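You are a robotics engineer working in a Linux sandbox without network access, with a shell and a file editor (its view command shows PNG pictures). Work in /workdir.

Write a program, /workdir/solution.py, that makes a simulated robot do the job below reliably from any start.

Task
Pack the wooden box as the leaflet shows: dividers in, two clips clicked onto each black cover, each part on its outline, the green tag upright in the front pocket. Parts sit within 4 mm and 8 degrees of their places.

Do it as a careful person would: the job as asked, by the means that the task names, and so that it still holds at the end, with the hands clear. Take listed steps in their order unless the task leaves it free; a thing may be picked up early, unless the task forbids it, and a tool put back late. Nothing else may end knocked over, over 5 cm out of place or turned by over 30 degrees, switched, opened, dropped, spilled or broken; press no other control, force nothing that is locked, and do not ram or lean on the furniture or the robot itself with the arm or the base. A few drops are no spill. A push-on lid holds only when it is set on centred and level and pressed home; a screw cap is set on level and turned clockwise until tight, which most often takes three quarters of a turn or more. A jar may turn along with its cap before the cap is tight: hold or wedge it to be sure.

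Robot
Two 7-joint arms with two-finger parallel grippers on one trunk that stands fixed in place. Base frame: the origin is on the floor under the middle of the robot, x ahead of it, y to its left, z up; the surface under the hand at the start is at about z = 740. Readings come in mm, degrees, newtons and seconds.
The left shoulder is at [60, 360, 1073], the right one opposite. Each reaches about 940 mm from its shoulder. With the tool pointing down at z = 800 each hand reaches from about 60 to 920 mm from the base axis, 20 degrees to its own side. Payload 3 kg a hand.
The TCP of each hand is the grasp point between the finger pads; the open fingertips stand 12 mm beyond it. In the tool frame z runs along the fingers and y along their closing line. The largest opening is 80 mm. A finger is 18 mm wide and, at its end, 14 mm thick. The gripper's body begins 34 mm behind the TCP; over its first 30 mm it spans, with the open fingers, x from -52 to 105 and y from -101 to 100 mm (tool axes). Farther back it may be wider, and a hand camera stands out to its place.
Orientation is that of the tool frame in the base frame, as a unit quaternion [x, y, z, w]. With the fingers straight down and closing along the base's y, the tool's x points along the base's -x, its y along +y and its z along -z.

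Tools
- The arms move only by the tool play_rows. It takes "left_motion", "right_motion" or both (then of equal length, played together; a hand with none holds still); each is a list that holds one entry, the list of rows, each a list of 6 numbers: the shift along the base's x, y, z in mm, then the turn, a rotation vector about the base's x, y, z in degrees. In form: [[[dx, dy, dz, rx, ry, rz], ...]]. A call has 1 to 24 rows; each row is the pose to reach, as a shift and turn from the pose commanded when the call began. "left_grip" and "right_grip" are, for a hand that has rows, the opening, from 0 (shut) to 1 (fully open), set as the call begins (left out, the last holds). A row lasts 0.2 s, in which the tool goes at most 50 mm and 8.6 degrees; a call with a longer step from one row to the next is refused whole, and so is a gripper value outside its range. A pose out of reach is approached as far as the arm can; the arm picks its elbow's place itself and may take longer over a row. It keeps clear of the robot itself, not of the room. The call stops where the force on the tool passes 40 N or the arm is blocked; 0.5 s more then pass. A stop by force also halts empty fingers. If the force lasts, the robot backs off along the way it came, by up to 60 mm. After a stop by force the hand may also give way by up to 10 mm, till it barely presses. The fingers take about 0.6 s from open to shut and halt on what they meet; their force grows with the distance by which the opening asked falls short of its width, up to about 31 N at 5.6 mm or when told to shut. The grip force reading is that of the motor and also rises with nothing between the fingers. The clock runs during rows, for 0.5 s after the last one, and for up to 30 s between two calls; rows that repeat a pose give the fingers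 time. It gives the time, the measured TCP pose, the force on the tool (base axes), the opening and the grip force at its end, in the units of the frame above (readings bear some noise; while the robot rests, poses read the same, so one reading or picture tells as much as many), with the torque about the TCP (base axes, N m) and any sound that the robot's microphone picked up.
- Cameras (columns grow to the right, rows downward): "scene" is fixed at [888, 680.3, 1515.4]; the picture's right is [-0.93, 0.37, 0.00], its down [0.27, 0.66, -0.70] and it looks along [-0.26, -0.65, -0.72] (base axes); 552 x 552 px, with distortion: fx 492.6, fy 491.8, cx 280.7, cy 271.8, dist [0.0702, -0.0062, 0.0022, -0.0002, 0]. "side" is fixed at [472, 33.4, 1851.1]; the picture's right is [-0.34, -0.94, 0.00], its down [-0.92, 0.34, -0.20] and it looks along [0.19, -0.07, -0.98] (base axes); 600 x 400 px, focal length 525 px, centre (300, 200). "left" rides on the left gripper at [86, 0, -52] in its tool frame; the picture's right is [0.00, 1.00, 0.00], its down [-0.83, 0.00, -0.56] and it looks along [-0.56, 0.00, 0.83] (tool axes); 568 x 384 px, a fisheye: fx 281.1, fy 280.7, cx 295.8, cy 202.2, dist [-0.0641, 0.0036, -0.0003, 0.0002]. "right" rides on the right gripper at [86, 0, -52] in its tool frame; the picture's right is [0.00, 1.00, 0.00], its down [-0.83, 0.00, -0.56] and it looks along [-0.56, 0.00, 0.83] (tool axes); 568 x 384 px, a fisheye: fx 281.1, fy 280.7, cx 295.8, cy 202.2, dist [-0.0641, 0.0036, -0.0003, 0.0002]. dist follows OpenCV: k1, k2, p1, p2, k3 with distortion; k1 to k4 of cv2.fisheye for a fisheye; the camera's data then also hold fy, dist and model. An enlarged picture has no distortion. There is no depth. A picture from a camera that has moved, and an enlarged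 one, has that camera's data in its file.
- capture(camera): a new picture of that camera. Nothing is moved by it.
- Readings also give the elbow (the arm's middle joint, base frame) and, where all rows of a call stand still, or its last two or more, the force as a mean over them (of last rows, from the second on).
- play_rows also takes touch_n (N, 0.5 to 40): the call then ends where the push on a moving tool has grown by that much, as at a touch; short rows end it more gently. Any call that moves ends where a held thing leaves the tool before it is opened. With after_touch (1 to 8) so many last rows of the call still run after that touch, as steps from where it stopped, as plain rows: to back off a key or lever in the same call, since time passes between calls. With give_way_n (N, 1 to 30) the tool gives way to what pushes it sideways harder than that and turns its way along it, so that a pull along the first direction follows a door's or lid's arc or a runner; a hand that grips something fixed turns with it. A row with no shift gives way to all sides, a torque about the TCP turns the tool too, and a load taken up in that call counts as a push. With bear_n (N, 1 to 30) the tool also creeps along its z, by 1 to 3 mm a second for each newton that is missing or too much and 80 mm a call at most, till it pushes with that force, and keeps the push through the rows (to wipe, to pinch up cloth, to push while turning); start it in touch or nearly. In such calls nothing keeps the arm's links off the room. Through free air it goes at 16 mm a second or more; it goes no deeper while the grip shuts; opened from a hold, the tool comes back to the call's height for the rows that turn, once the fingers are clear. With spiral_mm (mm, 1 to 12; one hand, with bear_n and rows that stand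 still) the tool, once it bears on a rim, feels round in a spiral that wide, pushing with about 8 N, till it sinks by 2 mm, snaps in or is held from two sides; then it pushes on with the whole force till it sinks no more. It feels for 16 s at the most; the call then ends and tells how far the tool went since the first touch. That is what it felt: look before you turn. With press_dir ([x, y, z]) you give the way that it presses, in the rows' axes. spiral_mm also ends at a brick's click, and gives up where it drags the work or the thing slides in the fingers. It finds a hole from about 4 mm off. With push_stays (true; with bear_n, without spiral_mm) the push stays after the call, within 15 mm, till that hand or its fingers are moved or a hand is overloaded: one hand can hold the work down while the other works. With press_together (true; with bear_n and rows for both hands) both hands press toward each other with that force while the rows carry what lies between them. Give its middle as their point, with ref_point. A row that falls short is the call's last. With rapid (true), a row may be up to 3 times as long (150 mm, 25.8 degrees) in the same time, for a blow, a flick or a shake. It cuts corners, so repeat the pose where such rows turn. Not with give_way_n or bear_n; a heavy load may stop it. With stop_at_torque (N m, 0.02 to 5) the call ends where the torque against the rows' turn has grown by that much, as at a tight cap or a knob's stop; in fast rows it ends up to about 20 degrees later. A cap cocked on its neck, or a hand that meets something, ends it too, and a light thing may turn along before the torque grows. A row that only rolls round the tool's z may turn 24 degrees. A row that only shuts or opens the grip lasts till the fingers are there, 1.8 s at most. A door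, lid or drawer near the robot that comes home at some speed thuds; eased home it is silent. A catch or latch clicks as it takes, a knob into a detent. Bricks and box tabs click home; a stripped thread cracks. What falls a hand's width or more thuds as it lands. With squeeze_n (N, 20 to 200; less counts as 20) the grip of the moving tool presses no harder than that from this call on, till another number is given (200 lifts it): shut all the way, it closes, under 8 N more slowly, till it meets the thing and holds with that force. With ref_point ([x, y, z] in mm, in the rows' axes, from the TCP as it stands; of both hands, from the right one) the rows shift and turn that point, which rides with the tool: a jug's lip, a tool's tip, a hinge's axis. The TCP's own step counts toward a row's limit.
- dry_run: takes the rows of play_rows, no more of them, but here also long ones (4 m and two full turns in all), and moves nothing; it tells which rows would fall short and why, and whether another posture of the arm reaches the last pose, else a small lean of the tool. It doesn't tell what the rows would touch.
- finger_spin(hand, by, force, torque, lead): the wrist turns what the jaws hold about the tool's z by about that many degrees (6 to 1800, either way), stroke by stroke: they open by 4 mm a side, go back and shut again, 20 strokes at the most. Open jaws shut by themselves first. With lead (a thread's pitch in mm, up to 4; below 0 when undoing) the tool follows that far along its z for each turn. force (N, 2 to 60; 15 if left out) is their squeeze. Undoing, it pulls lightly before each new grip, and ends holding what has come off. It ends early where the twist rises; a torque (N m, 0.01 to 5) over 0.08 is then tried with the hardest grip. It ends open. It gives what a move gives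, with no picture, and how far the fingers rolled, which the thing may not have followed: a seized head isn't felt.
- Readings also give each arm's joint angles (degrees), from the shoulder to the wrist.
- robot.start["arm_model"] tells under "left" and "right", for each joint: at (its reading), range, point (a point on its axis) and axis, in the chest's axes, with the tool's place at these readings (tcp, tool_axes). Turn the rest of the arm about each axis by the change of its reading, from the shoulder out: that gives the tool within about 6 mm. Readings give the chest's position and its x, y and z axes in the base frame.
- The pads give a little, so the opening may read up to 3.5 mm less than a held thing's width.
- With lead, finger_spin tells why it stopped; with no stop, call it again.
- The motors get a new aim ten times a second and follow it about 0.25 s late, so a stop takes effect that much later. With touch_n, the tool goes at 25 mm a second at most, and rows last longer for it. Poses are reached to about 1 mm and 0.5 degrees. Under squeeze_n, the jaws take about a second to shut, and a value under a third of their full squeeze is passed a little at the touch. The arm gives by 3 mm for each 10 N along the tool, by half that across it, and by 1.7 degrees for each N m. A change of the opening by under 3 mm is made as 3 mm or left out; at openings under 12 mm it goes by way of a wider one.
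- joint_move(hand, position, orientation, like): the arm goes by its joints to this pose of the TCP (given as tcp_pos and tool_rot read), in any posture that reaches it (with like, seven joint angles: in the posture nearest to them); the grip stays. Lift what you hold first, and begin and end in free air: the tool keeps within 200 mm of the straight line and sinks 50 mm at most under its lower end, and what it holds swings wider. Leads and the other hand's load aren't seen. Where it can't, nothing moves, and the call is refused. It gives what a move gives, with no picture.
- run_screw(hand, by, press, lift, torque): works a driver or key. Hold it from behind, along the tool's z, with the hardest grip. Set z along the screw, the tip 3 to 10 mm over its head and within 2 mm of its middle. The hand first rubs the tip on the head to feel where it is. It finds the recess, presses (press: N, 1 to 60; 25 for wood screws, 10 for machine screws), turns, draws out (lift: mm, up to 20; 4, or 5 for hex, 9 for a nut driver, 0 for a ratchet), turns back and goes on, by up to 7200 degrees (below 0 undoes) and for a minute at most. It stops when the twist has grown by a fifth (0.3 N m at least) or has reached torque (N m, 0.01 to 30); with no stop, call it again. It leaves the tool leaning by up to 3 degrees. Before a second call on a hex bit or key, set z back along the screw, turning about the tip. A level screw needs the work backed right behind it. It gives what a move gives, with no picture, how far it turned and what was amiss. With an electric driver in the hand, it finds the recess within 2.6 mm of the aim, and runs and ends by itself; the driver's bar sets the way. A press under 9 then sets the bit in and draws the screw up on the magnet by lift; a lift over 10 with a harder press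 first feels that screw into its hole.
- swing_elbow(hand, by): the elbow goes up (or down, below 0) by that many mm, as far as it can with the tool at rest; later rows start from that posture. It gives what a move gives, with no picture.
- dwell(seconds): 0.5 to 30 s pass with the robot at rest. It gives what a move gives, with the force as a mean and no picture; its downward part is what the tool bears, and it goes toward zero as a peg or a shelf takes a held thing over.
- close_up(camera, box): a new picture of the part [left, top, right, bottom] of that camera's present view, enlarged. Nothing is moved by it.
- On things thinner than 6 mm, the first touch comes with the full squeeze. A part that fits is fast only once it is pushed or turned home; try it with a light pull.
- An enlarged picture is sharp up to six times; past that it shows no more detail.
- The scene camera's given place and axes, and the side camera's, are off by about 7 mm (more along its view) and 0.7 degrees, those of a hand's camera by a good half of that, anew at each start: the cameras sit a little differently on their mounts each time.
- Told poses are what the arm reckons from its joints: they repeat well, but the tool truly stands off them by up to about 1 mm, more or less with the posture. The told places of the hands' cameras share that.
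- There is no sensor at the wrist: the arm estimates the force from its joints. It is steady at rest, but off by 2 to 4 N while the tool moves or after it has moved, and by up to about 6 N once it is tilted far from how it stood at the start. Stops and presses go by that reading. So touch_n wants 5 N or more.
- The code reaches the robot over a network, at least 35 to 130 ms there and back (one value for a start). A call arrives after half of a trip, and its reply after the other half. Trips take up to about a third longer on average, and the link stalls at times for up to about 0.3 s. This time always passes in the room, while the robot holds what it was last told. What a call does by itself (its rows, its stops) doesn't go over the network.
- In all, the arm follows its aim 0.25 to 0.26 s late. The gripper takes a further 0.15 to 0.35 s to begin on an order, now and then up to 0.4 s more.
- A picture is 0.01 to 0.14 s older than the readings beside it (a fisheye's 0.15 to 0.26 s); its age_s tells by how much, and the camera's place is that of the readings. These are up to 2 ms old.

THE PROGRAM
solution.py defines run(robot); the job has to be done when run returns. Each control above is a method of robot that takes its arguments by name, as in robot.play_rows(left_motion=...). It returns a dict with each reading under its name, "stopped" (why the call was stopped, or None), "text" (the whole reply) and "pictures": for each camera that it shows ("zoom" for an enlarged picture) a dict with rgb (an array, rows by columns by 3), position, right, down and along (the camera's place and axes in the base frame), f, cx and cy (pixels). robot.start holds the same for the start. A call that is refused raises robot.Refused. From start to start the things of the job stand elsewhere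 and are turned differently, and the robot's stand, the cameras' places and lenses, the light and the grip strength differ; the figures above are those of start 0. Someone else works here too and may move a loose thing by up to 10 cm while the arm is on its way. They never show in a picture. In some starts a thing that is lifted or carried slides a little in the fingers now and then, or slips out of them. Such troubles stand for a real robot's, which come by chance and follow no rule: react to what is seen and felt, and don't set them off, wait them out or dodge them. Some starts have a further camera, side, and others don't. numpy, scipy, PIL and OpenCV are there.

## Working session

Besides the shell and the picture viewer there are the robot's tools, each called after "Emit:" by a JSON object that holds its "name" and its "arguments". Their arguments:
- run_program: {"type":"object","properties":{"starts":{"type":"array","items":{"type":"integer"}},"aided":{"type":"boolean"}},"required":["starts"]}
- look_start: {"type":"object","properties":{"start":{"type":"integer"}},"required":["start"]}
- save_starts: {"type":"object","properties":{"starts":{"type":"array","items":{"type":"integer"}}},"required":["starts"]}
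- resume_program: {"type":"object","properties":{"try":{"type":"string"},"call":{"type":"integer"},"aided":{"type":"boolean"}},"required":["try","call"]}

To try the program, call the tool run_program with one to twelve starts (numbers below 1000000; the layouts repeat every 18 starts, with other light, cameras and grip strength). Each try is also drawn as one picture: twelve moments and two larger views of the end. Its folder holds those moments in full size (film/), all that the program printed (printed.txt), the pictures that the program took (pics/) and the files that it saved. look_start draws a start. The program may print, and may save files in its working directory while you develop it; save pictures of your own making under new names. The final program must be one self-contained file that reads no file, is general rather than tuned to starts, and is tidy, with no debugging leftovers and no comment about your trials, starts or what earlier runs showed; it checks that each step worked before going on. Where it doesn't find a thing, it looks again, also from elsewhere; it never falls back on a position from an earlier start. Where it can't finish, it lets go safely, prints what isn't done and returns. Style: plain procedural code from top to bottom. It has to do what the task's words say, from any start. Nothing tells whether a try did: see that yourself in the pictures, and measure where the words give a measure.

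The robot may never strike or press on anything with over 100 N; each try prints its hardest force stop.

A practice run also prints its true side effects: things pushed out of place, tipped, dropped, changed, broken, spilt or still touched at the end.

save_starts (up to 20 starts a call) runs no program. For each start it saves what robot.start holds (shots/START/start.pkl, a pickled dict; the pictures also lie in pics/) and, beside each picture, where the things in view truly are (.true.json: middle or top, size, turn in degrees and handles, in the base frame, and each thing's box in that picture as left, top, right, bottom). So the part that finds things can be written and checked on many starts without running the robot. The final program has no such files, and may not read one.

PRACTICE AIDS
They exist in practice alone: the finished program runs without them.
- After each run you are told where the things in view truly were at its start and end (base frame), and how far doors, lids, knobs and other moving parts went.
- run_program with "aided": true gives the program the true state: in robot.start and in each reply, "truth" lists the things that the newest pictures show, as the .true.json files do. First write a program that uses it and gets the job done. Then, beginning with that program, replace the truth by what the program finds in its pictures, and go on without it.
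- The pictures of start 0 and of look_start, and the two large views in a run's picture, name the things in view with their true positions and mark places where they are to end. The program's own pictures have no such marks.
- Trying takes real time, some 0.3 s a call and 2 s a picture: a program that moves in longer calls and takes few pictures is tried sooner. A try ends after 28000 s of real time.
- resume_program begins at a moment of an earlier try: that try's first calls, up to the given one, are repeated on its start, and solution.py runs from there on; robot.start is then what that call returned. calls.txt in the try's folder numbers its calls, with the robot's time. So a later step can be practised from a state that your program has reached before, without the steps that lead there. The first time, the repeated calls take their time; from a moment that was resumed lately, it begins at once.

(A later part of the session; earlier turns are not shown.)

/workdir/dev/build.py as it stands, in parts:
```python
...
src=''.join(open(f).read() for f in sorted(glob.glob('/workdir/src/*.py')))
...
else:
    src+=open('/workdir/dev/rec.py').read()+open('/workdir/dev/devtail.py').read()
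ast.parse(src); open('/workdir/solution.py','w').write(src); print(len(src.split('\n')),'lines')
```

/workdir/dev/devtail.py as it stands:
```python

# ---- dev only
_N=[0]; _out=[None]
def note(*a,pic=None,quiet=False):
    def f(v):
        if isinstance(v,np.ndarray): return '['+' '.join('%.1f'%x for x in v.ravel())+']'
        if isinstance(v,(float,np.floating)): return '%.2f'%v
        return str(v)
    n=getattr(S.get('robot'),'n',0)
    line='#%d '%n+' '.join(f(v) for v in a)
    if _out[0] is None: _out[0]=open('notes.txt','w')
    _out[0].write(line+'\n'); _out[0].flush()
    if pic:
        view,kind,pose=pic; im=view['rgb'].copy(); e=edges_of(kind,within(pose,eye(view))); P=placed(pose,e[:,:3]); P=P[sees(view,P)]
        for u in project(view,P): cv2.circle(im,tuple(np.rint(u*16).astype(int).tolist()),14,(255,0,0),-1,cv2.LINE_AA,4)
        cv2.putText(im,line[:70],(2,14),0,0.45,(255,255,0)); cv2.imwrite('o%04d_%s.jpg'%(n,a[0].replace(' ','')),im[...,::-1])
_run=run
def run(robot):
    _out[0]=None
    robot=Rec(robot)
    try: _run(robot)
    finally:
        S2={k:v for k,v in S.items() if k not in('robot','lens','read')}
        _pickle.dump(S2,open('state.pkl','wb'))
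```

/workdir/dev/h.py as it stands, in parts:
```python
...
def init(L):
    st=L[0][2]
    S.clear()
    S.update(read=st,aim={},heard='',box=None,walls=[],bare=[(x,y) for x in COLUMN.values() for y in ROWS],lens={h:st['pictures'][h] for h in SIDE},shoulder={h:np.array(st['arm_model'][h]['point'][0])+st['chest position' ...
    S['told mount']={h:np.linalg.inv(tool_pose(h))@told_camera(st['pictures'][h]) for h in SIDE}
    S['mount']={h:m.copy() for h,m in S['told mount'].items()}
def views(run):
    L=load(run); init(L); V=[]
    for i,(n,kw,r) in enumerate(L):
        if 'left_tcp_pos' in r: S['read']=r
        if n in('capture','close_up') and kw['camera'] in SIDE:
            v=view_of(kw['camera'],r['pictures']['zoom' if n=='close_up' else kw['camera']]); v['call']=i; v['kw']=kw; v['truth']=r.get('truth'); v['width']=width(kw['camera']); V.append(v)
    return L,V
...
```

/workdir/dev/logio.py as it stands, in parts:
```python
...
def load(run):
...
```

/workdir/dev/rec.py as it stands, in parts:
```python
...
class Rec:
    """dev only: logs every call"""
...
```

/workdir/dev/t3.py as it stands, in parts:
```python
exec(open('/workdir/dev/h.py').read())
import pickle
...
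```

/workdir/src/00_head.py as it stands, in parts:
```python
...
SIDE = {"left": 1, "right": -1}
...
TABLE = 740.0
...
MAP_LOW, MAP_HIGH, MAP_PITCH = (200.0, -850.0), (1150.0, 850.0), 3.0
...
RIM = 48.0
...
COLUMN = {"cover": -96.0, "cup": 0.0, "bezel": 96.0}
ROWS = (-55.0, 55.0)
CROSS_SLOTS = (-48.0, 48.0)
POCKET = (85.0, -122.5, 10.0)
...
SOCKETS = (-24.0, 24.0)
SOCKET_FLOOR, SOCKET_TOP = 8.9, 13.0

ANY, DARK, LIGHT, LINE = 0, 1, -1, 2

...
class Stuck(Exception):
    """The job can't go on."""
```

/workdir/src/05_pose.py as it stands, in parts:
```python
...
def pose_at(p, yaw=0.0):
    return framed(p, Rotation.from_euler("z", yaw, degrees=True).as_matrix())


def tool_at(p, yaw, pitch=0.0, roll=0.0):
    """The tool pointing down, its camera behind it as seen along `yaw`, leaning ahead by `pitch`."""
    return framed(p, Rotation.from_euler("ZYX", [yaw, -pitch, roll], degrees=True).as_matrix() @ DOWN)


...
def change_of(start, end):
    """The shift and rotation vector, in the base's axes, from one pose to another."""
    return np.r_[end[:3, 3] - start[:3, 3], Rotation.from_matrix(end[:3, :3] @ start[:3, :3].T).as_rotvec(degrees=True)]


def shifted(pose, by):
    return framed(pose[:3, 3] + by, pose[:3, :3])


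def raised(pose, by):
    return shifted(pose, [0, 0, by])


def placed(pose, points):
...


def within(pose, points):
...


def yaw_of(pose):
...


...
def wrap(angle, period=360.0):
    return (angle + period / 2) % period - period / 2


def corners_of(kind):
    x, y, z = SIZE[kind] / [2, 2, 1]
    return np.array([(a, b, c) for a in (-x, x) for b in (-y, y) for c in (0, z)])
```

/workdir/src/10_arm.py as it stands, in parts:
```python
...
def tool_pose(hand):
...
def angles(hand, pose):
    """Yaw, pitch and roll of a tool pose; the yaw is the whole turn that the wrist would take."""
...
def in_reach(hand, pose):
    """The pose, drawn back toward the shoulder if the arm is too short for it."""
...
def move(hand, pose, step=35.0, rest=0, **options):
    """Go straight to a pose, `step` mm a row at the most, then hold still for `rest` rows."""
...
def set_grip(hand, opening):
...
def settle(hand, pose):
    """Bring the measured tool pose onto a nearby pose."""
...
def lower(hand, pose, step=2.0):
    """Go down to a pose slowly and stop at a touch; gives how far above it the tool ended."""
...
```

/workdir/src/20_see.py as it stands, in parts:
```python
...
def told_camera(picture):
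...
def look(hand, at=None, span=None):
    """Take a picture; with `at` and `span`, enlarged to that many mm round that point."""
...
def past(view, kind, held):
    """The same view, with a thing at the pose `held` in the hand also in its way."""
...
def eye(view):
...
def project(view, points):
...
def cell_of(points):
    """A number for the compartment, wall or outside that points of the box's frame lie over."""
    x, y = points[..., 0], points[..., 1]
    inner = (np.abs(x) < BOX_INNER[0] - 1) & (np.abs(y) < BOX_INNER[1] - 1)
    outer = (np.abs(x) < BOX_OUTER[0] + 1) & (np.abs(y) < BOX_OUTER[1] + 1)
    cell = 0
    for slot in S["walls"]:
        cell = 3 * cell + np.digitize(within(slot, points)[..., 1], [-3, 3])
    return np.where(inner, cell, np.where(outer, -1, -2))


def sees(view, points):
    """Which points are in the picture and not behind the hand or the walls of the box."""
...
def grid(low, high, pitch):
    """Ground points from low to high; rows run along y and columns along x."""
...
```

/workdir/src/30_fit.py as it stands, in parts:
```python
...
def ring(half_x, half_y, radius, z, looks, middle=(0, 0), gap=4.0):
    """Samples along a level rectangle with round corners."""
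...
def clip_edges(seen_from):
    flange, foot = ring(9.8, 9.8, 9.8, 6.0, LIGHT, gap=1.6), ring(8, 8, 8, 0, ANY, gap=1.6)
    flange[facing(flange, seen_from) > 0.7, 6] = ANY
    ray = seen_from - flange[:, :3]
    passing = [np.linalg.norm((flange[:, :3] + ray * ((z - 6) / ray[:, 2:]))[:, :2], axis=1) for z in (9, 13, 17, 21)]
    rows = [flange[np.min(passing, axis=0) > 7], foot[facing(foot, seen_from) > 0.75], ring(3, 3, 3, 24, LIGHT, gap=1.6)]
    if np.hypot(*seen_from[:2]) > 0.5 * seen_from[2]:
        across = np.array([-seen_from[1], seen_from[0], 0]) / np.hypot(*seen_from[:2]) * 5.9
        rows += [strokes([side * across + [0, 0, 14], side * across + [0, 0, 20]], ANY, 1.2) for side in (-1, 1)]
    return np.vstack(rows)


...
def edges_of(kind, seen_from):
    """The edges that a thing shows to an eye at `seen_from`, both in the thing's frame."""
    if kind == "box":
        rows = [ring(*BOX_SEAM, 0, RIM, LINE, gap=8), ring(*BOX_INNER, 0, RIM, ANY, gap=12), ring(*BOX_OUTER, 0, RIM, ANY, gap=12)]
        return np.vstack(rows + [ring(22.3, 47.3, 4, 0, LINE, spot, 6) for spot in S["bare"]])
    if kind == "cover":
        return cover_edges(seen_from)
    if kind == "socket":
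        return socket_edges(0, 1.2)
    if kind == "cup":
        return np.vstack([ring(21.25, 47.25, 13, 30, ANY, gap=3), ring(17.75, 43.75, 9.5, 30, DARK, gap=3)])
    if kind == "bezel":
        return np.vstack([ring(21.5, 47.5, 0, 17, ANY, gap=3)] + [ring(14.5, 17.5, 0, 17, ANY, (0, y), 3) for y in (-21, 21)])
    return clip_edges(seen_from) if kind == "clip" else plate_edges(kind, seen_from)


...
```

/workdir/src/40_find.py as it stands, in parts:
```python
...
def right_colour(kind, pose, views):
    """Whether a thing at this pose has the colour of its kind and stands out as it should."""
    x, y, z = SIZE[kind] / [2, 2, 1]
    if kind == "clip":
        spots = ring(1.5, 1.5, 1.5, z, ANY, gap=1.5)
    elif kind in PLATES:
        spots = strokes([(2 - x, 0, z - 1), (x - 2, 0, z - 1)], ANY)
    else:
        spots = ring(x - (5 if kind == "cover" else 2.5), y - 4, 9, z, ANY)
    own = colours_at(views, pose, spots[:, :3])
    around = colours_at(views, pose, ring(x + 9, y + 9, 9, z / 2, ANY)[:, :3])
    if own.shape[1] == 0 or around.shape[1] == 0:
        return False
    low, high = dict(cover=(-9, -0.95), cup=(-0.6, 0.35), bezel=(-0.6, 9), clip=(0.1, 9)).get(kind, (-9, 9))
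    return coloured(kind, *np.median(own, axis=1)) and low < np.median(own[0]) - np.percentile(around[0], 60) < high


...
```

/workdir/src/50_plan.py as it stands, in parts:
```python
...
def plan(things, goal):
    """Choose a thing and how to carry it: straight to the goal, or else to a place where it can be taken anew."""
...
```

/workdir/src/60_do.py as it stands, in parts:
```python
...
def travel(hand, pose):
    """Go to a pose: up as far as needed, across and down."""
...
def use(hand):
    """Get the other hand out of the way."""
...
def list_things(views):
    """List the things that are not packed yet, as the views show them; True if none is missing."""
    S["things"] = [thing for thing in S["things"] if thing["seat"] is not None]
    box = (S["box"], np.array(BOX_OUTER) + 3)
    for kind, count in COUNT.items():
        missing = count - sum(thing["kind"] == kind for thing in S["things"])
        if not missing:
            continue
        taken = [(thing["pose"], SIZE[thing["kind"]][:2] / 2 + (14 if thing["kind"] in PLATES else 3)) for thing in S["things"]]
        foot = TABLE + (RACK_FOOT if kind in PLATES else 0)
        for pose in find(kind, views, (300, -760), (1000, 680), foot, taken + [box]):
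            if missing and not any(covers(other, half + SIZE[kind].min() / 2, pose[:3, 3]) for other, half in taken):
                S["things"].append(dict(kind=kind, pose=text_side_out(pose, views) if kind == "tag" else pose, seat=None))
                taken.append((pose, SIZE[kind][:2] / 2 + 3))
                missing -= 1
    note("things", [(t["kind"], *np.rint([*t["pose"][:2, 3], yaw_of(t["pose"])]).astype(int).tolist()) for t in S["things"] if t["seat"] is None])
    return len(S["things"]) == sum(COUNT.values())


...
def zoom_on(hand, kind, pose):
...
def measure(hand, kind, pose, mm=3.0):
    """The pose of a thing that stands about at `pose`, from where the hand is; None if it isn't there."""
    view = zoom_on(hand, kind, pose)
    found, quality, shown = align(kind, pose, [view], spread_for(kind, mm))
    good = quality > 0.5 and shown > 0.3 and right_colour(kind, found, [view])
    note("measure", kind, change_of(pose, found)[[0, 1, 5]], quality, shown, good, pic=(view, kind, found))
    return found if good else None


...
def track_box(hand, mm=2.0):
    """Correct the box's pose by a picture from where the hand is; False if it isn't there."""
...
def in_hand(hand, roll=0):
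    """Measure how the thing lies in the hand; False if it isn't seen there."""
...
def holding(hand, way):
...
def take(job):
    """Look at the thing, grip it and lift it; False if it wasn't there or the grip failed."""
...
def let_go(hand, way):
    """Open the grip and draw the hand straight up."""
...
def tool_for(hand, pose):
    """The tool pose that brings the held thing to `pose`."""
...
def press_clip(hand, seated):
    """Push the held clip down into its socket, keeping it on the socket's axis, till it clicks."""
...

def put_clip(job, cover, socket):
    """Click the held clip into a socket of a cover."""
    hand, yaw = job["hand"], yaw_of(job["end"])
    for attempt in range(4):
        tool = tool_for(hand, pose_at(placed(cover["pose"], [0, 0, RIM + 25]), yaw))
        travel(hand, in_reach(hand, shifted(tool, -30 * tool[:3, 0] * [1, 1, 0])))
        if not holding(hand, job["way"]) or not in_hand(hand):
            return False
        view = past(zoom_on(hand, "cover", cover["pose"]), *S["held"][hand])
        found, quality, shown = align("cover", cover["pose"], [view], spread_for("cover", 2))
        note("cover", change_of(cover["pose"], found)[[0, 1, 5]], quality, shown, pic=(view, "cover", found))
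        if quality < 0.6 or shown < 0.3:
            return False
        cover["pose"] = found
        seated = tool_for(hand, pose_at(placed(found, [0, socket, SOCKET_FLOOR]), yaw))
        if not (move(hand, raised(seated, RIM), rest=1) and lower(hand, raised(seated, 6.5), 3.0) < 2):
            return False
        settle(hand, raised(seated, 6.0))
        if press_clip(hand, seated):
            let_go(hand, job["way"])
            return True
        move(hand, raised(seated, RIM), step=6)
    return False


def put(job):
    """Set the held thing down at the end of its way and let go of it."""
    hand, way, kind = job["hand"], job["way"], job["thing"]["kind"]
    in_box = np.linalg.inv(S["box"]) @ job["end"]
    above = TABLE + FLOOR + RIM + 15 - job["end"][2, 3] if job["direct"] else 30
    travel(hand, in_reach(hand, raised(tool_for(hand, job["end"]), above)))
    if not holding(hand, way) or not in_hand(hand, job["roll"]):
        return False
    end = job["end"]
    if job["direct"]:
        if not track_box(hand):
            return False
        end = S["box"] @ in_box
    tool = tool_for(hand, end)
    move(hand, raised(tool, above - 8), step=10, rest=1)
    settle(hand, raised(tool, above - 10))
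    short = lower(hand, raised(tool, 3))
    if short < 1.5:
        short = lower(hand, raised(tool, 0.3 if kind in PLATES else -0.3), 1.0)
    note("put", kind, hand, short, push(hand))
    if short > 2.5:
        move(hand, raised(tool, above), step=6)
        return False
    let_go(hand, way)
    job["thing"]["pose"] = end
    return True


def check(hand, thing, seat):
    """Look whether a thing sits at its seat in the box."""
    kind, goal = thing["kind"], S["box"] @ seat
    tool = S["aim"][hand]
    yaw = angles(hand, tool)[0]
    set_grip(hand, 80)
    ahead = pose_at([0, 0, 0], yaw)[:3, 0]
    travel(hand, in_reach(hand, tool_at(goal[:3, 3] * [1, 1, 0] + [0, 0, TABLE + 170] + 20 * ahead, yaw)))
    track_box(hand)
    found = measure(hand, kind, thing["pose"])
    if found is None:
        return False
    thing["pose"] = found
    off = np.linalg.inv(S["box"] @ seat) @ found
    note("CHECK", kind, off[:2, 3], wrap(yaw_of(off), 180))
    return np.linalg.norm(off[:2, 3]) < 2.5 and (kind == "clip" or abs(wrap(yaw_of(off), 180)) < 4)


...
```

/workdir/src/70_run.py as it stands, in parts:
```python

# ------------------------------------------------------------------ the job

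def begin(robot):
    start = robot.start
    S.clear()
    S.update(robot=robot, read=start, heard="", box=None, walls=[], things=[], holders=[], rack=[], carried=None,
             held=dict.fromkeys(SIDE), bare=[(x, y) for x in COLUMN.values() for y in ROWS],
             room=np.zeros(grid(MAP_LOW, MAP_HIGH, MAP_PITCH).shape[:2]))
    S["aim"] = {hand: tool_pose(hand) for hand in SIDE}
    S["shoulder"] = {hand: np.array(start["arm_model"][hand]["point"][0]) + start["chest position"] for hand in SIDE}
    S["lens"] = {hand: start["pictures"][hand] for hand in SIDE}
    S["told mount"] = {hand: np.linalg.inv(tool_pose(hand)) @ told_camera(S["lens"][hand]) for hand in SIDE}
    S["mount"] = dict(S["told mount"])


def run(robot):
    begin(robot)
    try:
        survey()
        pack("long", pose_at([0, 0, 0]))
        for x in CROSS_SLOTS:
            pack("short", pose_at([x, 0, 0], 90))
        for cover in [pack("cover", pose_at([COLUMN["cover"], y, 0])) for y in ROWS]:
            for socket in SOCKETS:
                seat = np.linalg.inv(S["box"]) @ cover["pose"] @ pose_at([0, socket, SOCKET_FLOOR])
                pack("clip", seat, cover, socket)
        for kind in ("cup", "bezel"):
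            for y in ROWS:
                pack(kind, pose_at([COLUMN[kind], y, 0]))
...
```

View /workdir/dev/m.png

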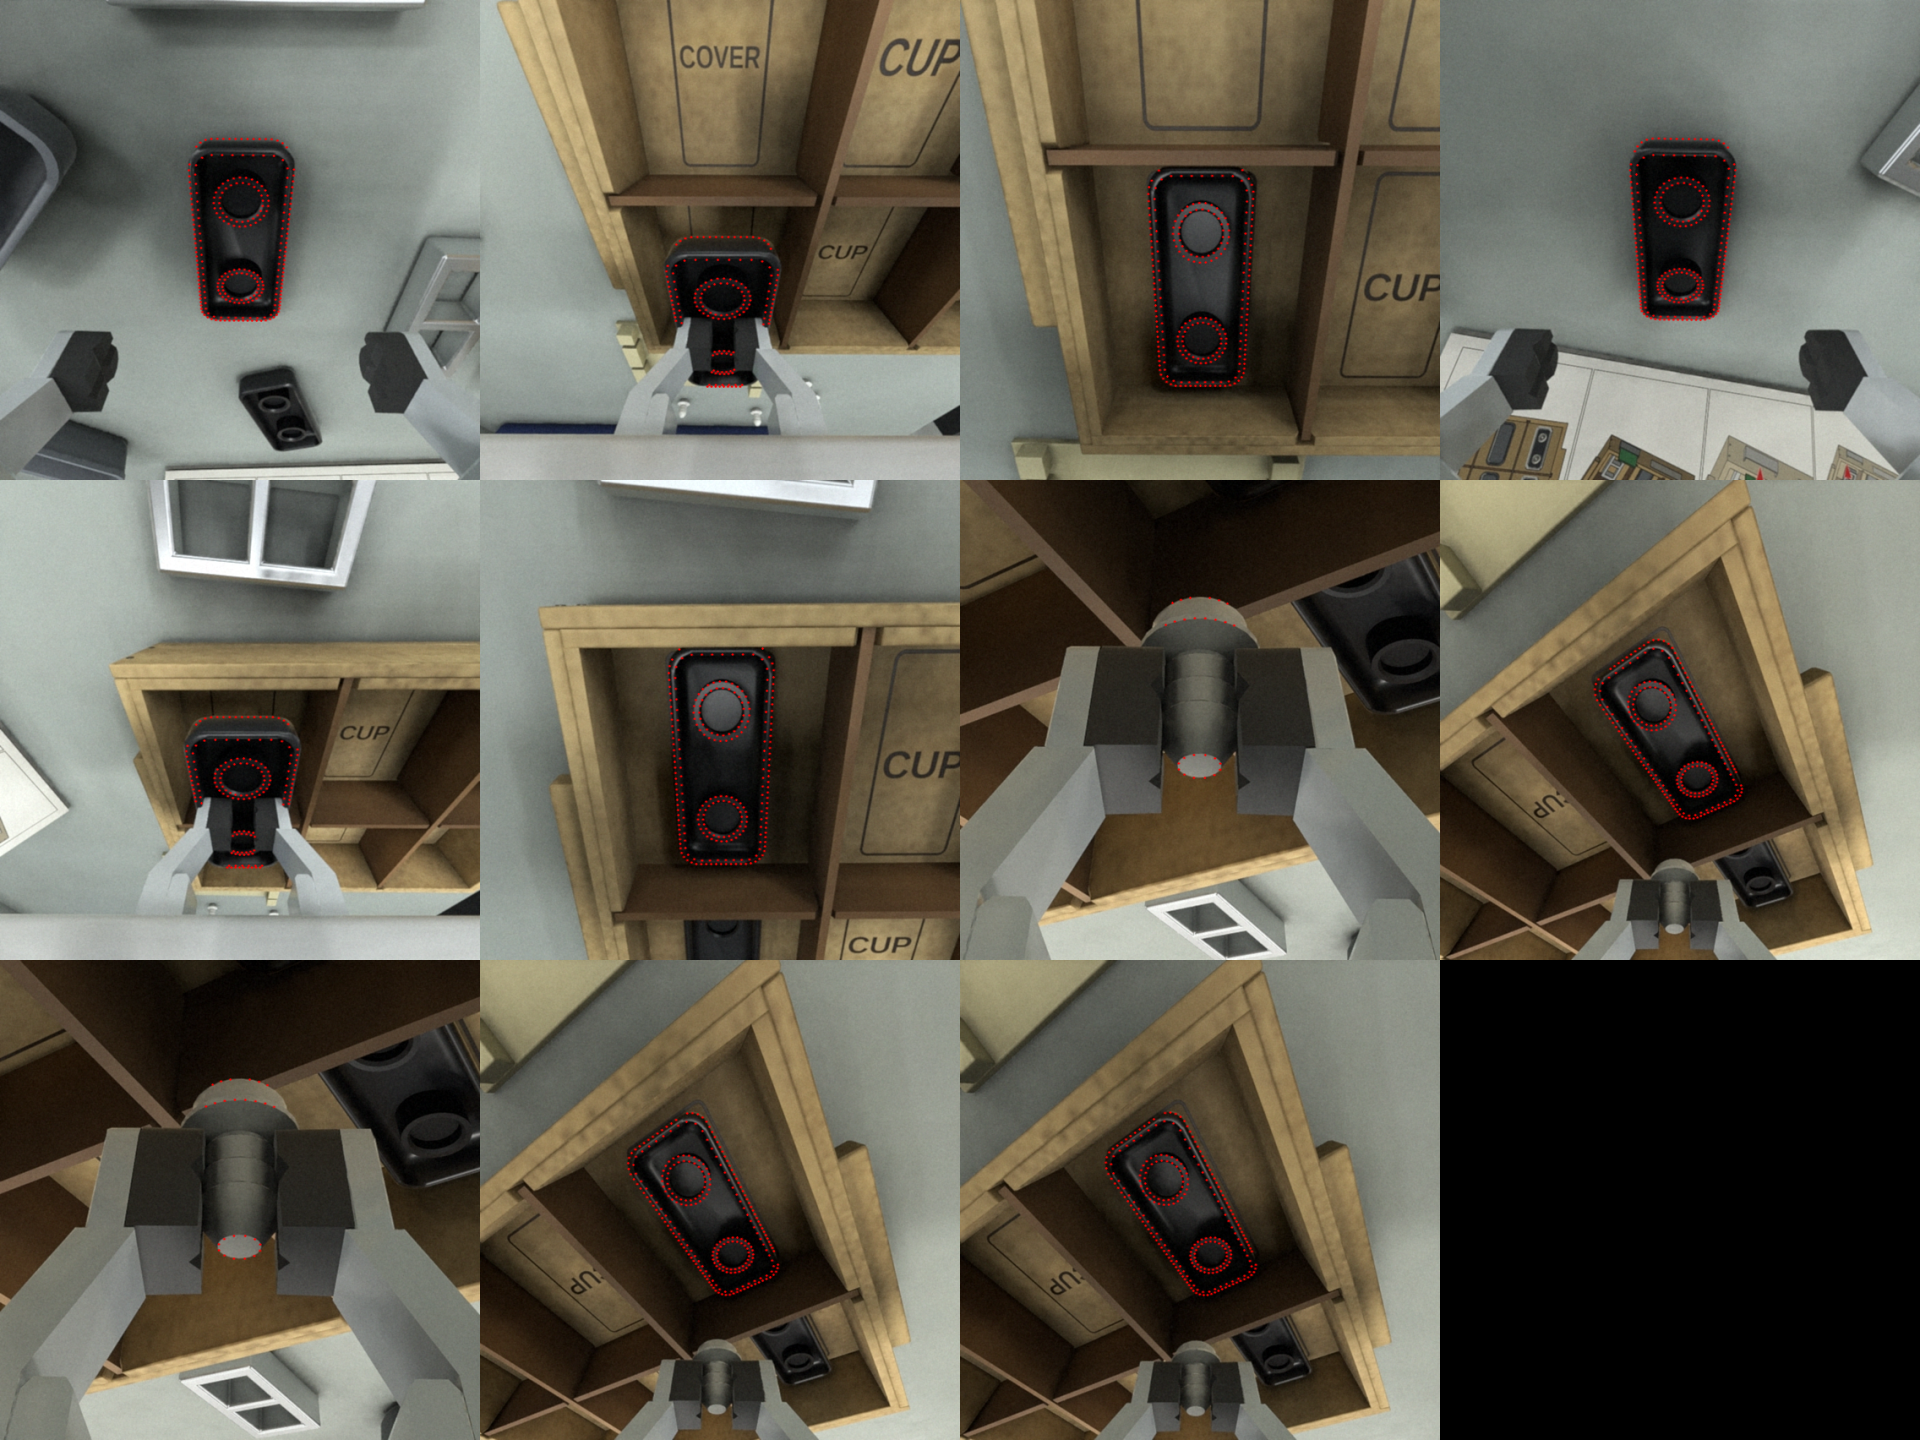

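```bash
cd /workdir; python - <<'E'
import re
def sub(f,a,b,n=1):
    s=open(f).read(); assert a in s,(f,a); open(f,'w').write(s.replace(a,b) if n==0 else s.replace(a,b,n))
sub('src/00_head.py','''ANY, DARK''','''# The leaflet's steps: what goes where in the box, and its turn there.
STEPS = ([("long", (0, 0, 0), 0)] + [("short", (x, 0, 0), 90) for x in CROSS_SLOTS]
         + [("cover", (COLUMN["cover"], y, 0), 0) for y in ROWS]
         + [("clip", (COLUMN["cover"], y + socket, SOCKET_FLOOR), 0) for y in ROWS for socket in SOCKETS]
         + [(kind, (COLUMN[kind], y, 0), 0) for kind in ("cup", "bezel") for y in ROWS] + [("tag", POCKET, 0)])

ANY, DARK''')
sub('src/05_pose.py','''def corners_of''','''def seat_of(step):
    """Where a step's thing belongs, in the box's frame."""
    return pose_at(*STEPS[step][1:])


def packed(*kinds):
    return [thing for thing in S["things"] if thing["step"] is not None and thing["kind"] in kinds]


def steps_left():
    return [step for step in range(len(STEPS)) if all(thing["step"] != step for thing in S["things"])]


def corners_of''')
sub('src/20_see.py','''    for slot in S["walls"]:
        cell = 3 * cell + np.digitize(within(slot, points)[..., 1], [-3, 3])''','''    for divider in packed("long", "short"):
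        cell = 3 * cell + np.digitize(within(seat_of(divider["step"]), points)[..., 1], [-3, 3])''')
sub('src/30_fit.py','''LINE, spot, 6) for spot in S["bare"]])''','''LINE, STEPS[step][1], 6) for step in steps_left() if STEPS[step][0] in COLUMN])''')
sub('src/30_fit.py','ring(8, 8, 8, 0, ANY, gap=1.6)','ring(8, 8, 8, 0.4, ANY, gap=1.6)')
s=open('src/60_do.py').read()
s=s.replace('thing["seat"]','thing["step"]').replace('t["seat"]','t["step"]').replace('seat=None','step=None')
a=s.index('def put_clip'); b=s.index('def put(job)')
s=s[:a]+'''def cover_under(step):
    return min(packed("cover"), key=lambda cover: np.linalg.norm((cover["pose"] - S["box"] @ seat_of(step))[:3, 3]))


def goal_of(step):
    """Where a step's thing has to go now: for a clip, the socket of the cover as that lies."""
    goal = S["box"] @ seat_of(step)
    if STEPS[step][0] != "clip":
        return goal
    sockets = [cover_under(step)["pose"] @ pose_at([0, y, SOCKET_FLOOR]) for y in SOCKETS]
    return min(sockets, key=lambda socket: np.linalg.norm((socket - goal)[:3, 3]))


def find_socket(hand, step):
    """The middle of a socket's floor, measured past the clip in the hand; None if it isn't seen."""
    cover = cover_under(step)
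    found = measure(hand, "cover", cover["pose"], 2.0)
    if found is None:
        return None
    cover["pose"] = found
    socket = raised(goal_of(step), -SOCKET_FLOOR)
    view = past(look(hand, placed(socket, [0, 0, SOCKET_TOP]), 45), *S["held"][hand])
    found, quality, shown = align("socket", socket, [view], [0.8, 0.8, 0, 0, 0, 0])
    note("socket", change_of(socket, found)[:2], quality, shown, pic=(view, "socket", found))
    return placed(found if quality > 0.4 else socket, [0, 0, SOCKET_FLOOR])


def put_clip(job):
    """Click the held clip into its socket."""
    hand, yaw = job["hand"], yaw_of(job["end"])
    for offset in ((0, 0), (0, 0), (1.3, 0), (-1.3, 0), (0, 1.3), (0, -1.3)):
        over = tool_for(hand, pose_at(goal_of(job["step"])[:3, 3] + [0, 0, RIM + 15], yaw))
        travel(hand, in_reach(hand, shifted(over, placed(pose_at([0, 0, 0], yaw), [45, 0, 0]))))
        if not holding(hand, job["way"]) or not in_hand(hand) or not track_box(hand):
            return False
        socket = find_socket(hand, job["step"])
        if socket is None:
            return False
        seated = tool_for(hand, pose_at(socket, yaw) @ pose_at([*offset, 0]))
        if not (move(hand, raised(seated, RIM), rest=1) and lower(hand, raised(seated, 6.5), 3.0) < 2):
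            return False
        settle(hand, raised(seated, 6.0))
        if press_clip(hand, seated):
            let_go(hand, job["way"])
            return True
        move(hand, raised(seated, RIM), step=6)
    return False


'''+s[b:]
a=s.index('def check(')
s=s[:a]+'''def check(hand, thing):
    """Look whether a thing sits at its place in the box."""
    kind, yaw = thing["kind"], angles(hand, S["aim"][hand])[0]
    set_grip(hand, 80)
    ahead = pose_at([0, 0, 0], yaw)[:3, 0]
    travel(hand, in_reach(hand, tool_at(goal_of(thing["step"])[:3, 3] * [1, 1, 0] + [0, 0, TABLE + 150] + 35 * ahead, yaw)))
    track_box(hand)
    found = measure(hand, kind, thing["pose"])
    if found is None:
        return False
    thing["pose"] = found
    off = np.linalg.inv(S["box"] @ seat_of(thing["step"])) @ found
    note("CHECK", kind, off[:2, 3], wrap(yaw_of(off), 180))
    return np.linalg.norm(off[:2, 3]) < 2.5 and (kind == "clip" or abs(wrap(yaw_of(off), 180)) < 4)


def pack(step):
    """Try once to bring a thing one stage nearer to its place for this step."""
    kind = STEPS[step][0]
    loose = [thing for thing in S["things"] if thing["kind"] == kind and thing["step"] is None]
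    job = plan(loose, goal_of(step)) if loose else None
    if job is None:
        raise Stuck("no way was found to bring a " + kind)
    hand, thing, job["step"] = job["hand"], job["thing"], step
    note("== job", kind, hand, job["way"]["yaw"], job["pitch"], job["roll"], job["start"][:2, 3], job["end"][:2, 3], job["direct"], job["cost"])
    if not take(job):
        survey()
        return
    if not (put_clip(job) if kind == "clip" and job["direct"] else put(job)):
        raise Stuck("put")
    if job["direct"]:
        thing["step"] = step
        check(hand, thing)
'''
s=s.replace('''    view = zoom_on(hand, kind, pose)
    found, quality''','''    view = zoom_on(hand, kind, pose)
    if S["held"][hand]:
        view = past(view, *S["held"][hand])
    found, quality''').replace('good = quality > 0.5 and','good = quality > (0.33 if kind == "cover" else 0.45) and')
open('src/60_do.py','w').write(s)
sub('src/40_find.py','''    low, high = dict(cover=(-9, -0.95)''','''    low, high = dict(cover=(-9, -0.95 if pose[2, 3] < TABLE + 5 else -0.2)''')
open('src/70_run.py','w').write('''

# ------------------------------------------------------------------ the job

def begin(robot):
    start = robot.start
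    S.clear()
    S.update(robot=robot, read=start, heard="", box=None, things=[], holders=[], rack=[], carried=None,
             held=dict.fromkeys(SIDE), room=np.zeros(grid(MAP_LOW, MAP_HIGH, MAP_PITCH).shape[:2]))
    S["aim"] = {hand: tool_pose(hand) for hand in SIDE}
    S["shoulder"] = {hand: np.array(start["arm_model"][hand]["point"][0]) + start["chest position"] for hand in SIDE}
    S["lens"] = {hand: start["pictures"][hand] for hand in SIDE}
    S["told mount"] = {hand: np.linalg.inv(tool_pose(hand)) @ told_camera(S["lens"][hand]) for hand in SIDE}
    S["mount"] = dict(S["told mount"])


def run(robot):
    begin(robot)
    try:
        survey()
        for _ in range(30):
            if steps_left():
                pack(steps_left()[0])
        for hand in SIDE:
            use(hand)
    except Stuck as reason:
        print("Not done:", reason)
''')
open('dev/devtail.py','w').write('''
# ---- dev only
_out=[None]; _RESUME=None
def note(*a,pic=None,quiet=False):
    def f(v):
        if isinstance(v,np.ndarray): return '['+' '.join('%.1f'%x for x in v.ravel())+']'
        if isinstance(v,(float,np.floating)): return '%.2f'%v
        return str(v)
    n=getattr(S.get('robot'),'n',0)
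    line='#%d '%n+' '.join(f(v) for v in a)
    if _out[0] is None: _out[0]=open('notes.txt','w')
    _out[0].write(line+'\\n'); _out[0].flush()
    if pic:
        view,kind,pose=pic; im=view['rgb'].copy(); e=edges_of(kind,within(pose,eye(view))); P=placed(pose,e[:,:3]); P=P[sees(view,P)]
        for u in project(view,P): cv2.circle(im,tuple(np.rint(u*16).astype(int).tolist()),14,(255,0,0),-1,cv2.LINE_AA,4)
        cv2.putText(im,line[:70],(2,26),0,0.45,(255,255,0)); cv2.imwrite('o%04d_%s.jpg'%(n,a[0].replace(' ','')),im[...,::-1])
def _snap():
    d={k:v for k,v in S.items() if k not in('robot','lens')}
    d['read']={k:v for k,v in S['read'].items() if k!='pictures'}; d['room']=d['room'].astype(np.float16)
    _pickle.dump(d,open('state%04d.pkl'%S['robot'].n,'wb'))
_pack=pack
def pack(step):
    _snap(); return _pack(step)
_align=align
def align(kind,pose,views,spread,frame=None,mount_spread=np.zeros(6),search=True):
    r=_align(kind,pose,views,spread,frame,mount_spread,search)
    if len(views)==1 and views[0].get('n')==S['robot'].n and S.get('grey'):
        _pickle.dump(dict(n=S['robot'].n,kind=kind,pose=pose,spread=spread,frame=frame,out=r,blocks=views[0]['blocks'],tool=views[0]['tool'],hand=views[0]['hand'],
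            S={k:S[k] for k in('box','mount','things','grey','held')}),_fits[0]); _fits[0].flush()
    return r
_view_of=view_of
def view_of(hand,picture): return dict(_view_of(hand,picture),n=S['robot'].n)
_run=run; _fits=[None]; _begin=begin; _survey=survey
def begin(robot):
    if not _RESUME: return _begin(robot)
    S.clear(); S.update(_pickle.load(open(_RESUME[0],'rb'))); S['room']=S['room'].astype(float); S['robot']=robot
    S['lens']=_pickle.load(open(_RESUME[1],'rb')); S['skip']=True
def survey(*a):
    if not S.pop('skip',None): return _survey(*a)
def run(robot):
    _out[0]=None; _fits[0]=open('fits.pkl','wb')
    robot=Rec(robot)
    try: _run(robot)
    finally:
        _snap(); _pickle.dump(S['lens'],open('lens.pkl','wb'))
''')
s=open('dev/build.py').read()
s=s.replace("ast.parse(src); open","""    if len(sys.argv)>2:
        d='/workdir/runs/'+sys.argv[1]; src=src.replace('_RESUME=None','_RESUME=%r'%((d+'/state%04d.pkl'%int(sys.argv[2]),d+'/lens.pkl'),))
ast.parse(src); open""")
open('dev/build.py','w').write(s)
sub('dev/h.py',"walls=[],bare=[(x,y) for x in COLUMN.values() for y in ROWS],","things=[],holders=[],rack=[],carried=None,held=dict.fromkeys(SIDE),")
E
python dev/build.py
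```

```text
1354 lines
```

Emit:
{"name": "run_program", "arguments": {"starts": [11]}}

```text
start 11: the program ran to its end; ended at 745 s after 494 calls; force stops 0; side effects: wb tag is still touched; picture: runs/014_start11/film.png
truly, at the start (base frame, mm): wooden set box middle [577.0, -40.0, 769.0], turned -179.0 degrees; long divider middle [695.0, 130.0, 769.0], turned 0.0 degrees; short divider middle [695.0, 220.0, 769.0], turned 0.0 degrees; short divider middle [695.0, 175.0, 769.0], turned 0.0 degrees; black trim cover middle [618.0, -327.0, 747.0], turned -92.0 degrees; grey pull cup middle [587.0, -432.0, 755.0], turned 45.0 degrees; silver switch bezel middle [670.0, -214.0, 748.0], turned 87.0 degrees; black trim cover middle [778.0, -297.0, 747.0], turned -71.0 degrees; grey pull cup middle [825.0, -474.0, 755.0], turned 140.0 degrees; silver switch bezel middle [506.0, -317.0, 748.0], turned -2.0 degrees; green lot tag middle [785.0, 305.0, 778.0], turned -90.0 degrees; white cover clip middle [603.0, 346.0, 752.0], turned -69.0 degrees; white cover clip middle [519.0, 284.0, 752.0], turned -47.0 degrees; white cover clip middle [544.0, 241.0, 752.0], turned -104.0 degrees; white cover clip middle [728.0, 314.0, 752.0], turned -44.0 degrees; blue stock tote middle [670.0, 500.0, 777.0], turned -90.0 degrees
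truly, at the end (base frame, mm): wooden set box middle [577.0, -42.0, 769.0], turned -179.0 degrees; long divider middle [577.0, -47.0, 773.0], turned 1.0 degrees; short divider middle [625.0, -46.0, 773.0], turned -89.0 degrees; short divider middle [529.0, -48.0, 773.0], turned -89.0 degrees; black trim cover middle [672.0, 11.0, 757.0], turned 1.0 degrees; grey pull cup middle [576.0, 11.0, 765.0], turned -179.0 degrees; silver switch bezel middle [483.0, -105.0, 758.0], turned 1.0 degrees; black trim cover middle [669.0, -99.0, 757.0], turned 0.0 degrees; grey pull cup middle [579.0, -100.0, 765.0], turned -179.0 degrees; silver switch bezel middle [479.0, 6.0, 758.0], turned 1.0 degrees; green lot tag middle [487.0, 72.0, 845.0], turned -178.0 degrees; white cover clip middle [669.0, -75.0, 771.0], turned 95.0 degrees; white cover clip middle [671.0, 35.0, 771.0], turned -46.0 degrees; white cover clip middle [672.0, -13.0, 771.0], turned 137.0 degrees; white cover clip middle [669.0, -123.0, 771.0], turned 31.0 degrees; blue stock tote middle [670.0, -700.0, 777.0], turned -90.0 degrees
Not done: put
```

```bash
cd /workdir; grep -v " press " runs/014_start11/notes.txt | sed -n '26,200p'; grep " press" runs/014_start11/notes.txt | head -30
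```

```text
#106 box [0.4 0.2 0.0] 0.80 0.65
#112 put short left 0.47 1.30
#118 box [-0.3 -0.2 0.0] 0.84 0.63
#119 measure short [0.1 -3.4 -0.2] 0.92 0.90 True
#119 CHECK short [3.4 -0.0] -0.24
#119 == job cover right 90 0 0 [617.2 -326.8] [671.3 10.6] True 12.77
#124 measure cover [0.9 -0.1 -0.3] 0.55 1.00 True
#128 take cover right -0.20 11.20 0.20
#131 in hand cover [-0.3 -0.1 0.9 0.0 -0.8 -0.1] 0.65 0.64 0.59
#132 box [0.1 -0.1 -0.3] 0.76 0.28
#139 put cover right -0.10 1.40
#145 box [-0.3 -0.1 0.1] 0.77 0.46
#146 measure cover [0.2 -1.3 -0.1] 0.57 1.00 True
#146 CHECK cover [-0.1 1.3] -0.14
#146 == job cover right 90 0 0 [777.3 -299.3] [673.8 -99.9] True 13.12
#149 measure cover [0.1 1.1 0.1] 0.60 1.00 True
#153 take cover right -0.30 11.20 -0.10
#156 in hand cover [-1.7 -0.1 0.9 0.0 -0.9 0.1] 0.60 0.62 0.58
#157 box [0.5 -0.1 -0.1] 0.70 0.31
#164 put cover right 0.18 -0.10
#170 box [-0.4 0.1 0.1] 0.76 0.74
#171 measure cover [-0.2 -1.7 -0.1] 0.54 1.00 True
#171 CHECK cover [0.2 1.7] -0.09
#171 == job clip left 0 0 0 [518.8 282.9] [671.2 32.7] True 22.10
#177 measure clip [0.7 0.4 0.0] 0.84 1.00 True
#181 take clip left 0.00 10.90 1.00
#184 in hand clip [-0.4 -0.1 0.1 -0.0 0.2 -0.0] 1.00 1.00 0.46
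#185 box [0.5 0.2 0.3] 0.74 0.50
#186 measure cover [-0.1 -0.2 -0.0] 0.53 1.00 True
#187 socket [-0.1 -0.3] 0.71 1.00
#215 pressed [0.5 -0.2 0.1] 15.00 snap
#221 box [-0.0 0.0 -0.1] 0.73 0.69
#222 measure clip [0.2 0.4 -0.0] 0.88 1.00 True
#222 CHECK clip [-0.2 0.3] 60.00
#222 == job clip left 0 0 0 [543.6 239.9] [672.3 -14.9] True 22.35
#225 measure clip [1.2 0.7 0.0] 0.85 1.00 True
#229 take clip left -0.10 10.90 3.30
#232 in hand clip [-0.6 -0.1 0.6 0.0 -0.2 -0.0] 0.96 1.00 0.46
#233 box [-0.0 0.2 0.1] 0.72 0.40
#234 measure cover [0.4 1.6 -0.0] 0.38 1.00 True
#235 socket [-0.3 -0.6] 0.76 1.00
#263 pressed [0.5 -0.5 -0.3] 15.60 snap
#269 box [-0.1 -0.4 -0.1] 0.72 0.67
#270 measure clip [0.2 0.3 -0.0] 0.87 1.00 True
#270 CHECK clip [0.0 -0.2] 59.95
#270 == job clip left 0 0 0 [602.4 345.0] [673.6 -77.4] True 27.42
#274 measure clip [1.3 1.6 0.0] 0.86 1.00 True
#278 take clip left 0.50 10.50 0.10
#282 in hand clip [-0.4 -0.0 0.0 -0.0 0.0 0.0] 0.77 0.79 0.46
#283 box [-0.1 0.2 0.2] 0.73 0.30
#284 measure cover [-0.5 -0.7 -0.2] 0.62 1.00 True
#285 socket [0.2 -0.3] 0.86 1.00
#314 pressed [0.2 -0.4 -0.1] 15.00 snap
#320 box [0.1 0.1 -0.1] 0.75 0.67
#321 measure clip [0.2 0.0 0.0] 0.85 1.00 True
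#321 CHECK clip [0.8 2.9] 44.54
#321 == job clip left 0 0 0 [727.1 313.3] [674.2 -125.6] True 33.24
#324 measure clip [0.7 0.3 0.0] 0.89 1.00 True
#328 take clip left -0.40 10.90 1.20
#331 in hand clip [-0.8 -0.1 -0.2 0.1 0.1 0.0] 0.78 0.52 0.47
#332 box [-0.9 0.4 0.1] 0.81 0.30
#333 measure cover [-0.3 0.2 0.1] 0.53 1.00 True
#334 socket [0.6 -0.9] 0.73 1.00
#365 pressed [0.6 -0.4 -0.3] 14.50 snap
#371 box [0.1 -0.5 -0.2] 0.85 0.46
#372 measure clip [-4.7 2.2 -0.0] 0.90 1.00 True
#372 CHECK clip [5.6 0.5] 74.69
#372 == job cup right 90 0 0 [585.9 -433.2] [574.8 8.1] True 22.86
#377 measure cup [0.5 1.8 0.6] 0.46 1.00 True
#381 take cup right 0.10 40.50 0.40
#385 in hand cup [1.7 -0.1 -1.5 0.3 0.6 0.5] 0.70 0.68 0.90
#386 box [0.5 -0.3 -0.3] 0.68 0.41
#393 put cup right 0.16 -0.10
#398 posture right [5.9, 36.5, 36.3, 102.6, -27.4, 49.8, -36.5] [574.8 42.8 890.0]
#399 box [-0.4 -0.2 -0.1] 0.69 0.54
#400 measure cup [-0.6 2.3 0.3] 0.46 1.00 True
#400 CHECK cup [0.6 -2.3] 0.31
#400 == job cup right 90 0 0 [822.6 -474.7] [577.4 -102.4] True 21.37
#403 measure cup [1.2 -0.2 -0.4] 0.51 1.00 True
#407 take cup right 0.30 40.50 3.60
#410 in hand cup [1.8 -0.0 -1.0 0.2 0.9 -0.2] 0.63 0.64 0.90
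#411 box [0.4 -0.2 0.1] 0.72 0.54
#418 put cup right 2.07 5.10
#423 posture right [-6.9, 27.4, 37.6, 116.9, -24.2, 43.3, -45.4] [577.4 -67.6 890.0]
#424 box [0.5 -0.1 -0.0] 0.72 0.84
#425 measure cup [-1.1 1.0 -0.1] 0.47 1.00 True
#425 CHECK cup [1.0 -1.0] -0.15
#425 == job bezel right 0 0 0 [504.4 -317.8] [480.1 5.2] True 12.05
#428 measure bezel [-0.4 0.7 0.2] 0.52 1.00 True
#432 take bezel right 0.20 7.00 0.30
#435 in hand bezel [-1.3 -0.4 0.3 -0.5 -0.2 -0.1] 0.71 0.66 0.62
#436 box [-1.2 0.4 0.1] 0.77 0.47
#443 put bezel right 0.55 -1.00
#449 box [0.6 -0.5 -0.1] 0.70 0.87
#450 measure bezel [-1.6 1.3 -0.1] 0.55 1.00 True
#450 CHECK bezel [1.5 -1.4] -0.08
#450 == job bezel right 0 0 0 [668.9 -215.3] [481.9 -104.8] True 12.60
#453 measure bezel [0.6 -0.4 0.0] 0.52 1.00 True
#457 take bezel right 0.60 7.00 0.60
#460 in hand bezel [-0.4 0.3 1.5 0.8 -0.1 0.2] 0.61 0.62 0.63
#461 box [-0.4 0.6 0.1] 0.76 0.45
#468 put bezel right 0.29 0.40
#474 box [0.4 -0.3 -0.1] 0.69 0.89
#475 measure bezel [-0.1 -1.1 0.2] 0.48 1.00 True
#475 CHECK bezel [0.1 1.1] 0.24
#475 == job tag left 90 0 0 [784.0 305.0] [489.2 73.1] True 6.54
#479 measure tag [0.8 -0.2 -0.3] 0.72 1.00 True
#483 take tag left 0.00 59.20 0.40
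#486 in hand tag [6.9 0.1 0.2 0.2 8.0 -0.3] 0.65 0.73 0.76
#487 box [0.4 1.2 0.3] 0.60 0.66
#492 stop left stopped in row 7 (left hand): the force on the tool changed by as much as was asked; the commanded pose now lies on the row's line, as far along as the tool got [488.3 75.5 858.9] for [488.6 76.1 825.1] [9.7, 15.4, 22.2, 138.0, 2.9, 23.2, -60.5]
#493 stop left stopped in row 6 (left hand): the force on the tool changed by as much as was asked; the commanded pose now lies on the row's line, as far along as the tool got [487.8 76.0 858.9] for [488.5 75.9 835.5] [10.0, 15.3, 21.9, 138.0, 2.3, 23.4, -60.0]
#493 put tag left 34.29 0.90
#192  press [0.2 0.4 -5.7] 0.00 
#193  press [-0.7 -0.3 -5.4] -0.50 
#194  press [0.2 0.4 -4.2] 0.00 
#195  press [0.1 -0.9 -3.3] 1.00 
#196  press [0.1 0.9 -2.1] 0.50 
#197  press [-0.6 -0.1 -1.2] 0.70 
#198  press [0.8 -0.1 -1.2] 1.90 
#199  press [-0.6 0.2 -1.0] 4.20 
#200  press [-0.4 0.0 -1.0] 4.50 
#201  press [-0.1 -0.1 -1.0] 6.10 
#202  press [-0.1 -0.1 -0.9] 8.00 
#203  press [-0.2 0.0 -0.8] 9.80 
#204  press [-0.3 0.3 -0.8] 11.20 
#205  press [-0.4 0.5 -0.8] 11.40 
#206  press [-0.3 0.6 -0.7] 12.80 
#207  press [-0.2 0.4 -0.7] 14.10 
#208  press [-0.2 0.2 0.1] 15.00 snap
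#215 pressed [0.5 -0.2 0.1] 15.00 snap
#240  press [-0.4 0.3 -5.4] 0.00 
#241  press [-0.1 -0.1 -5.2] 1.60 
#242  press [-0.0 0.3 -3.9] 0.80 
#243  press [-0.0 0.3 -2.9] 0.30 
#244  press [-0.0 0.1 -2.0] -0.20 
#245  press [0.5 -0.4 -1.8] 1.60 
#246  press [-0.3 -0.0 -1.7] 3.00 
#247  press [-0.3 0.1 -1.6] 4.30 
#248  press [-0.3 -0.0 -1.6] 5.30 
#249  press [-0.2 0.1 -1.6] 6.90 
#250  press [-0.2 0.2 -1.5] 9.20 
#251  press [-0.3 0.2 -1.5] 8.90 
```

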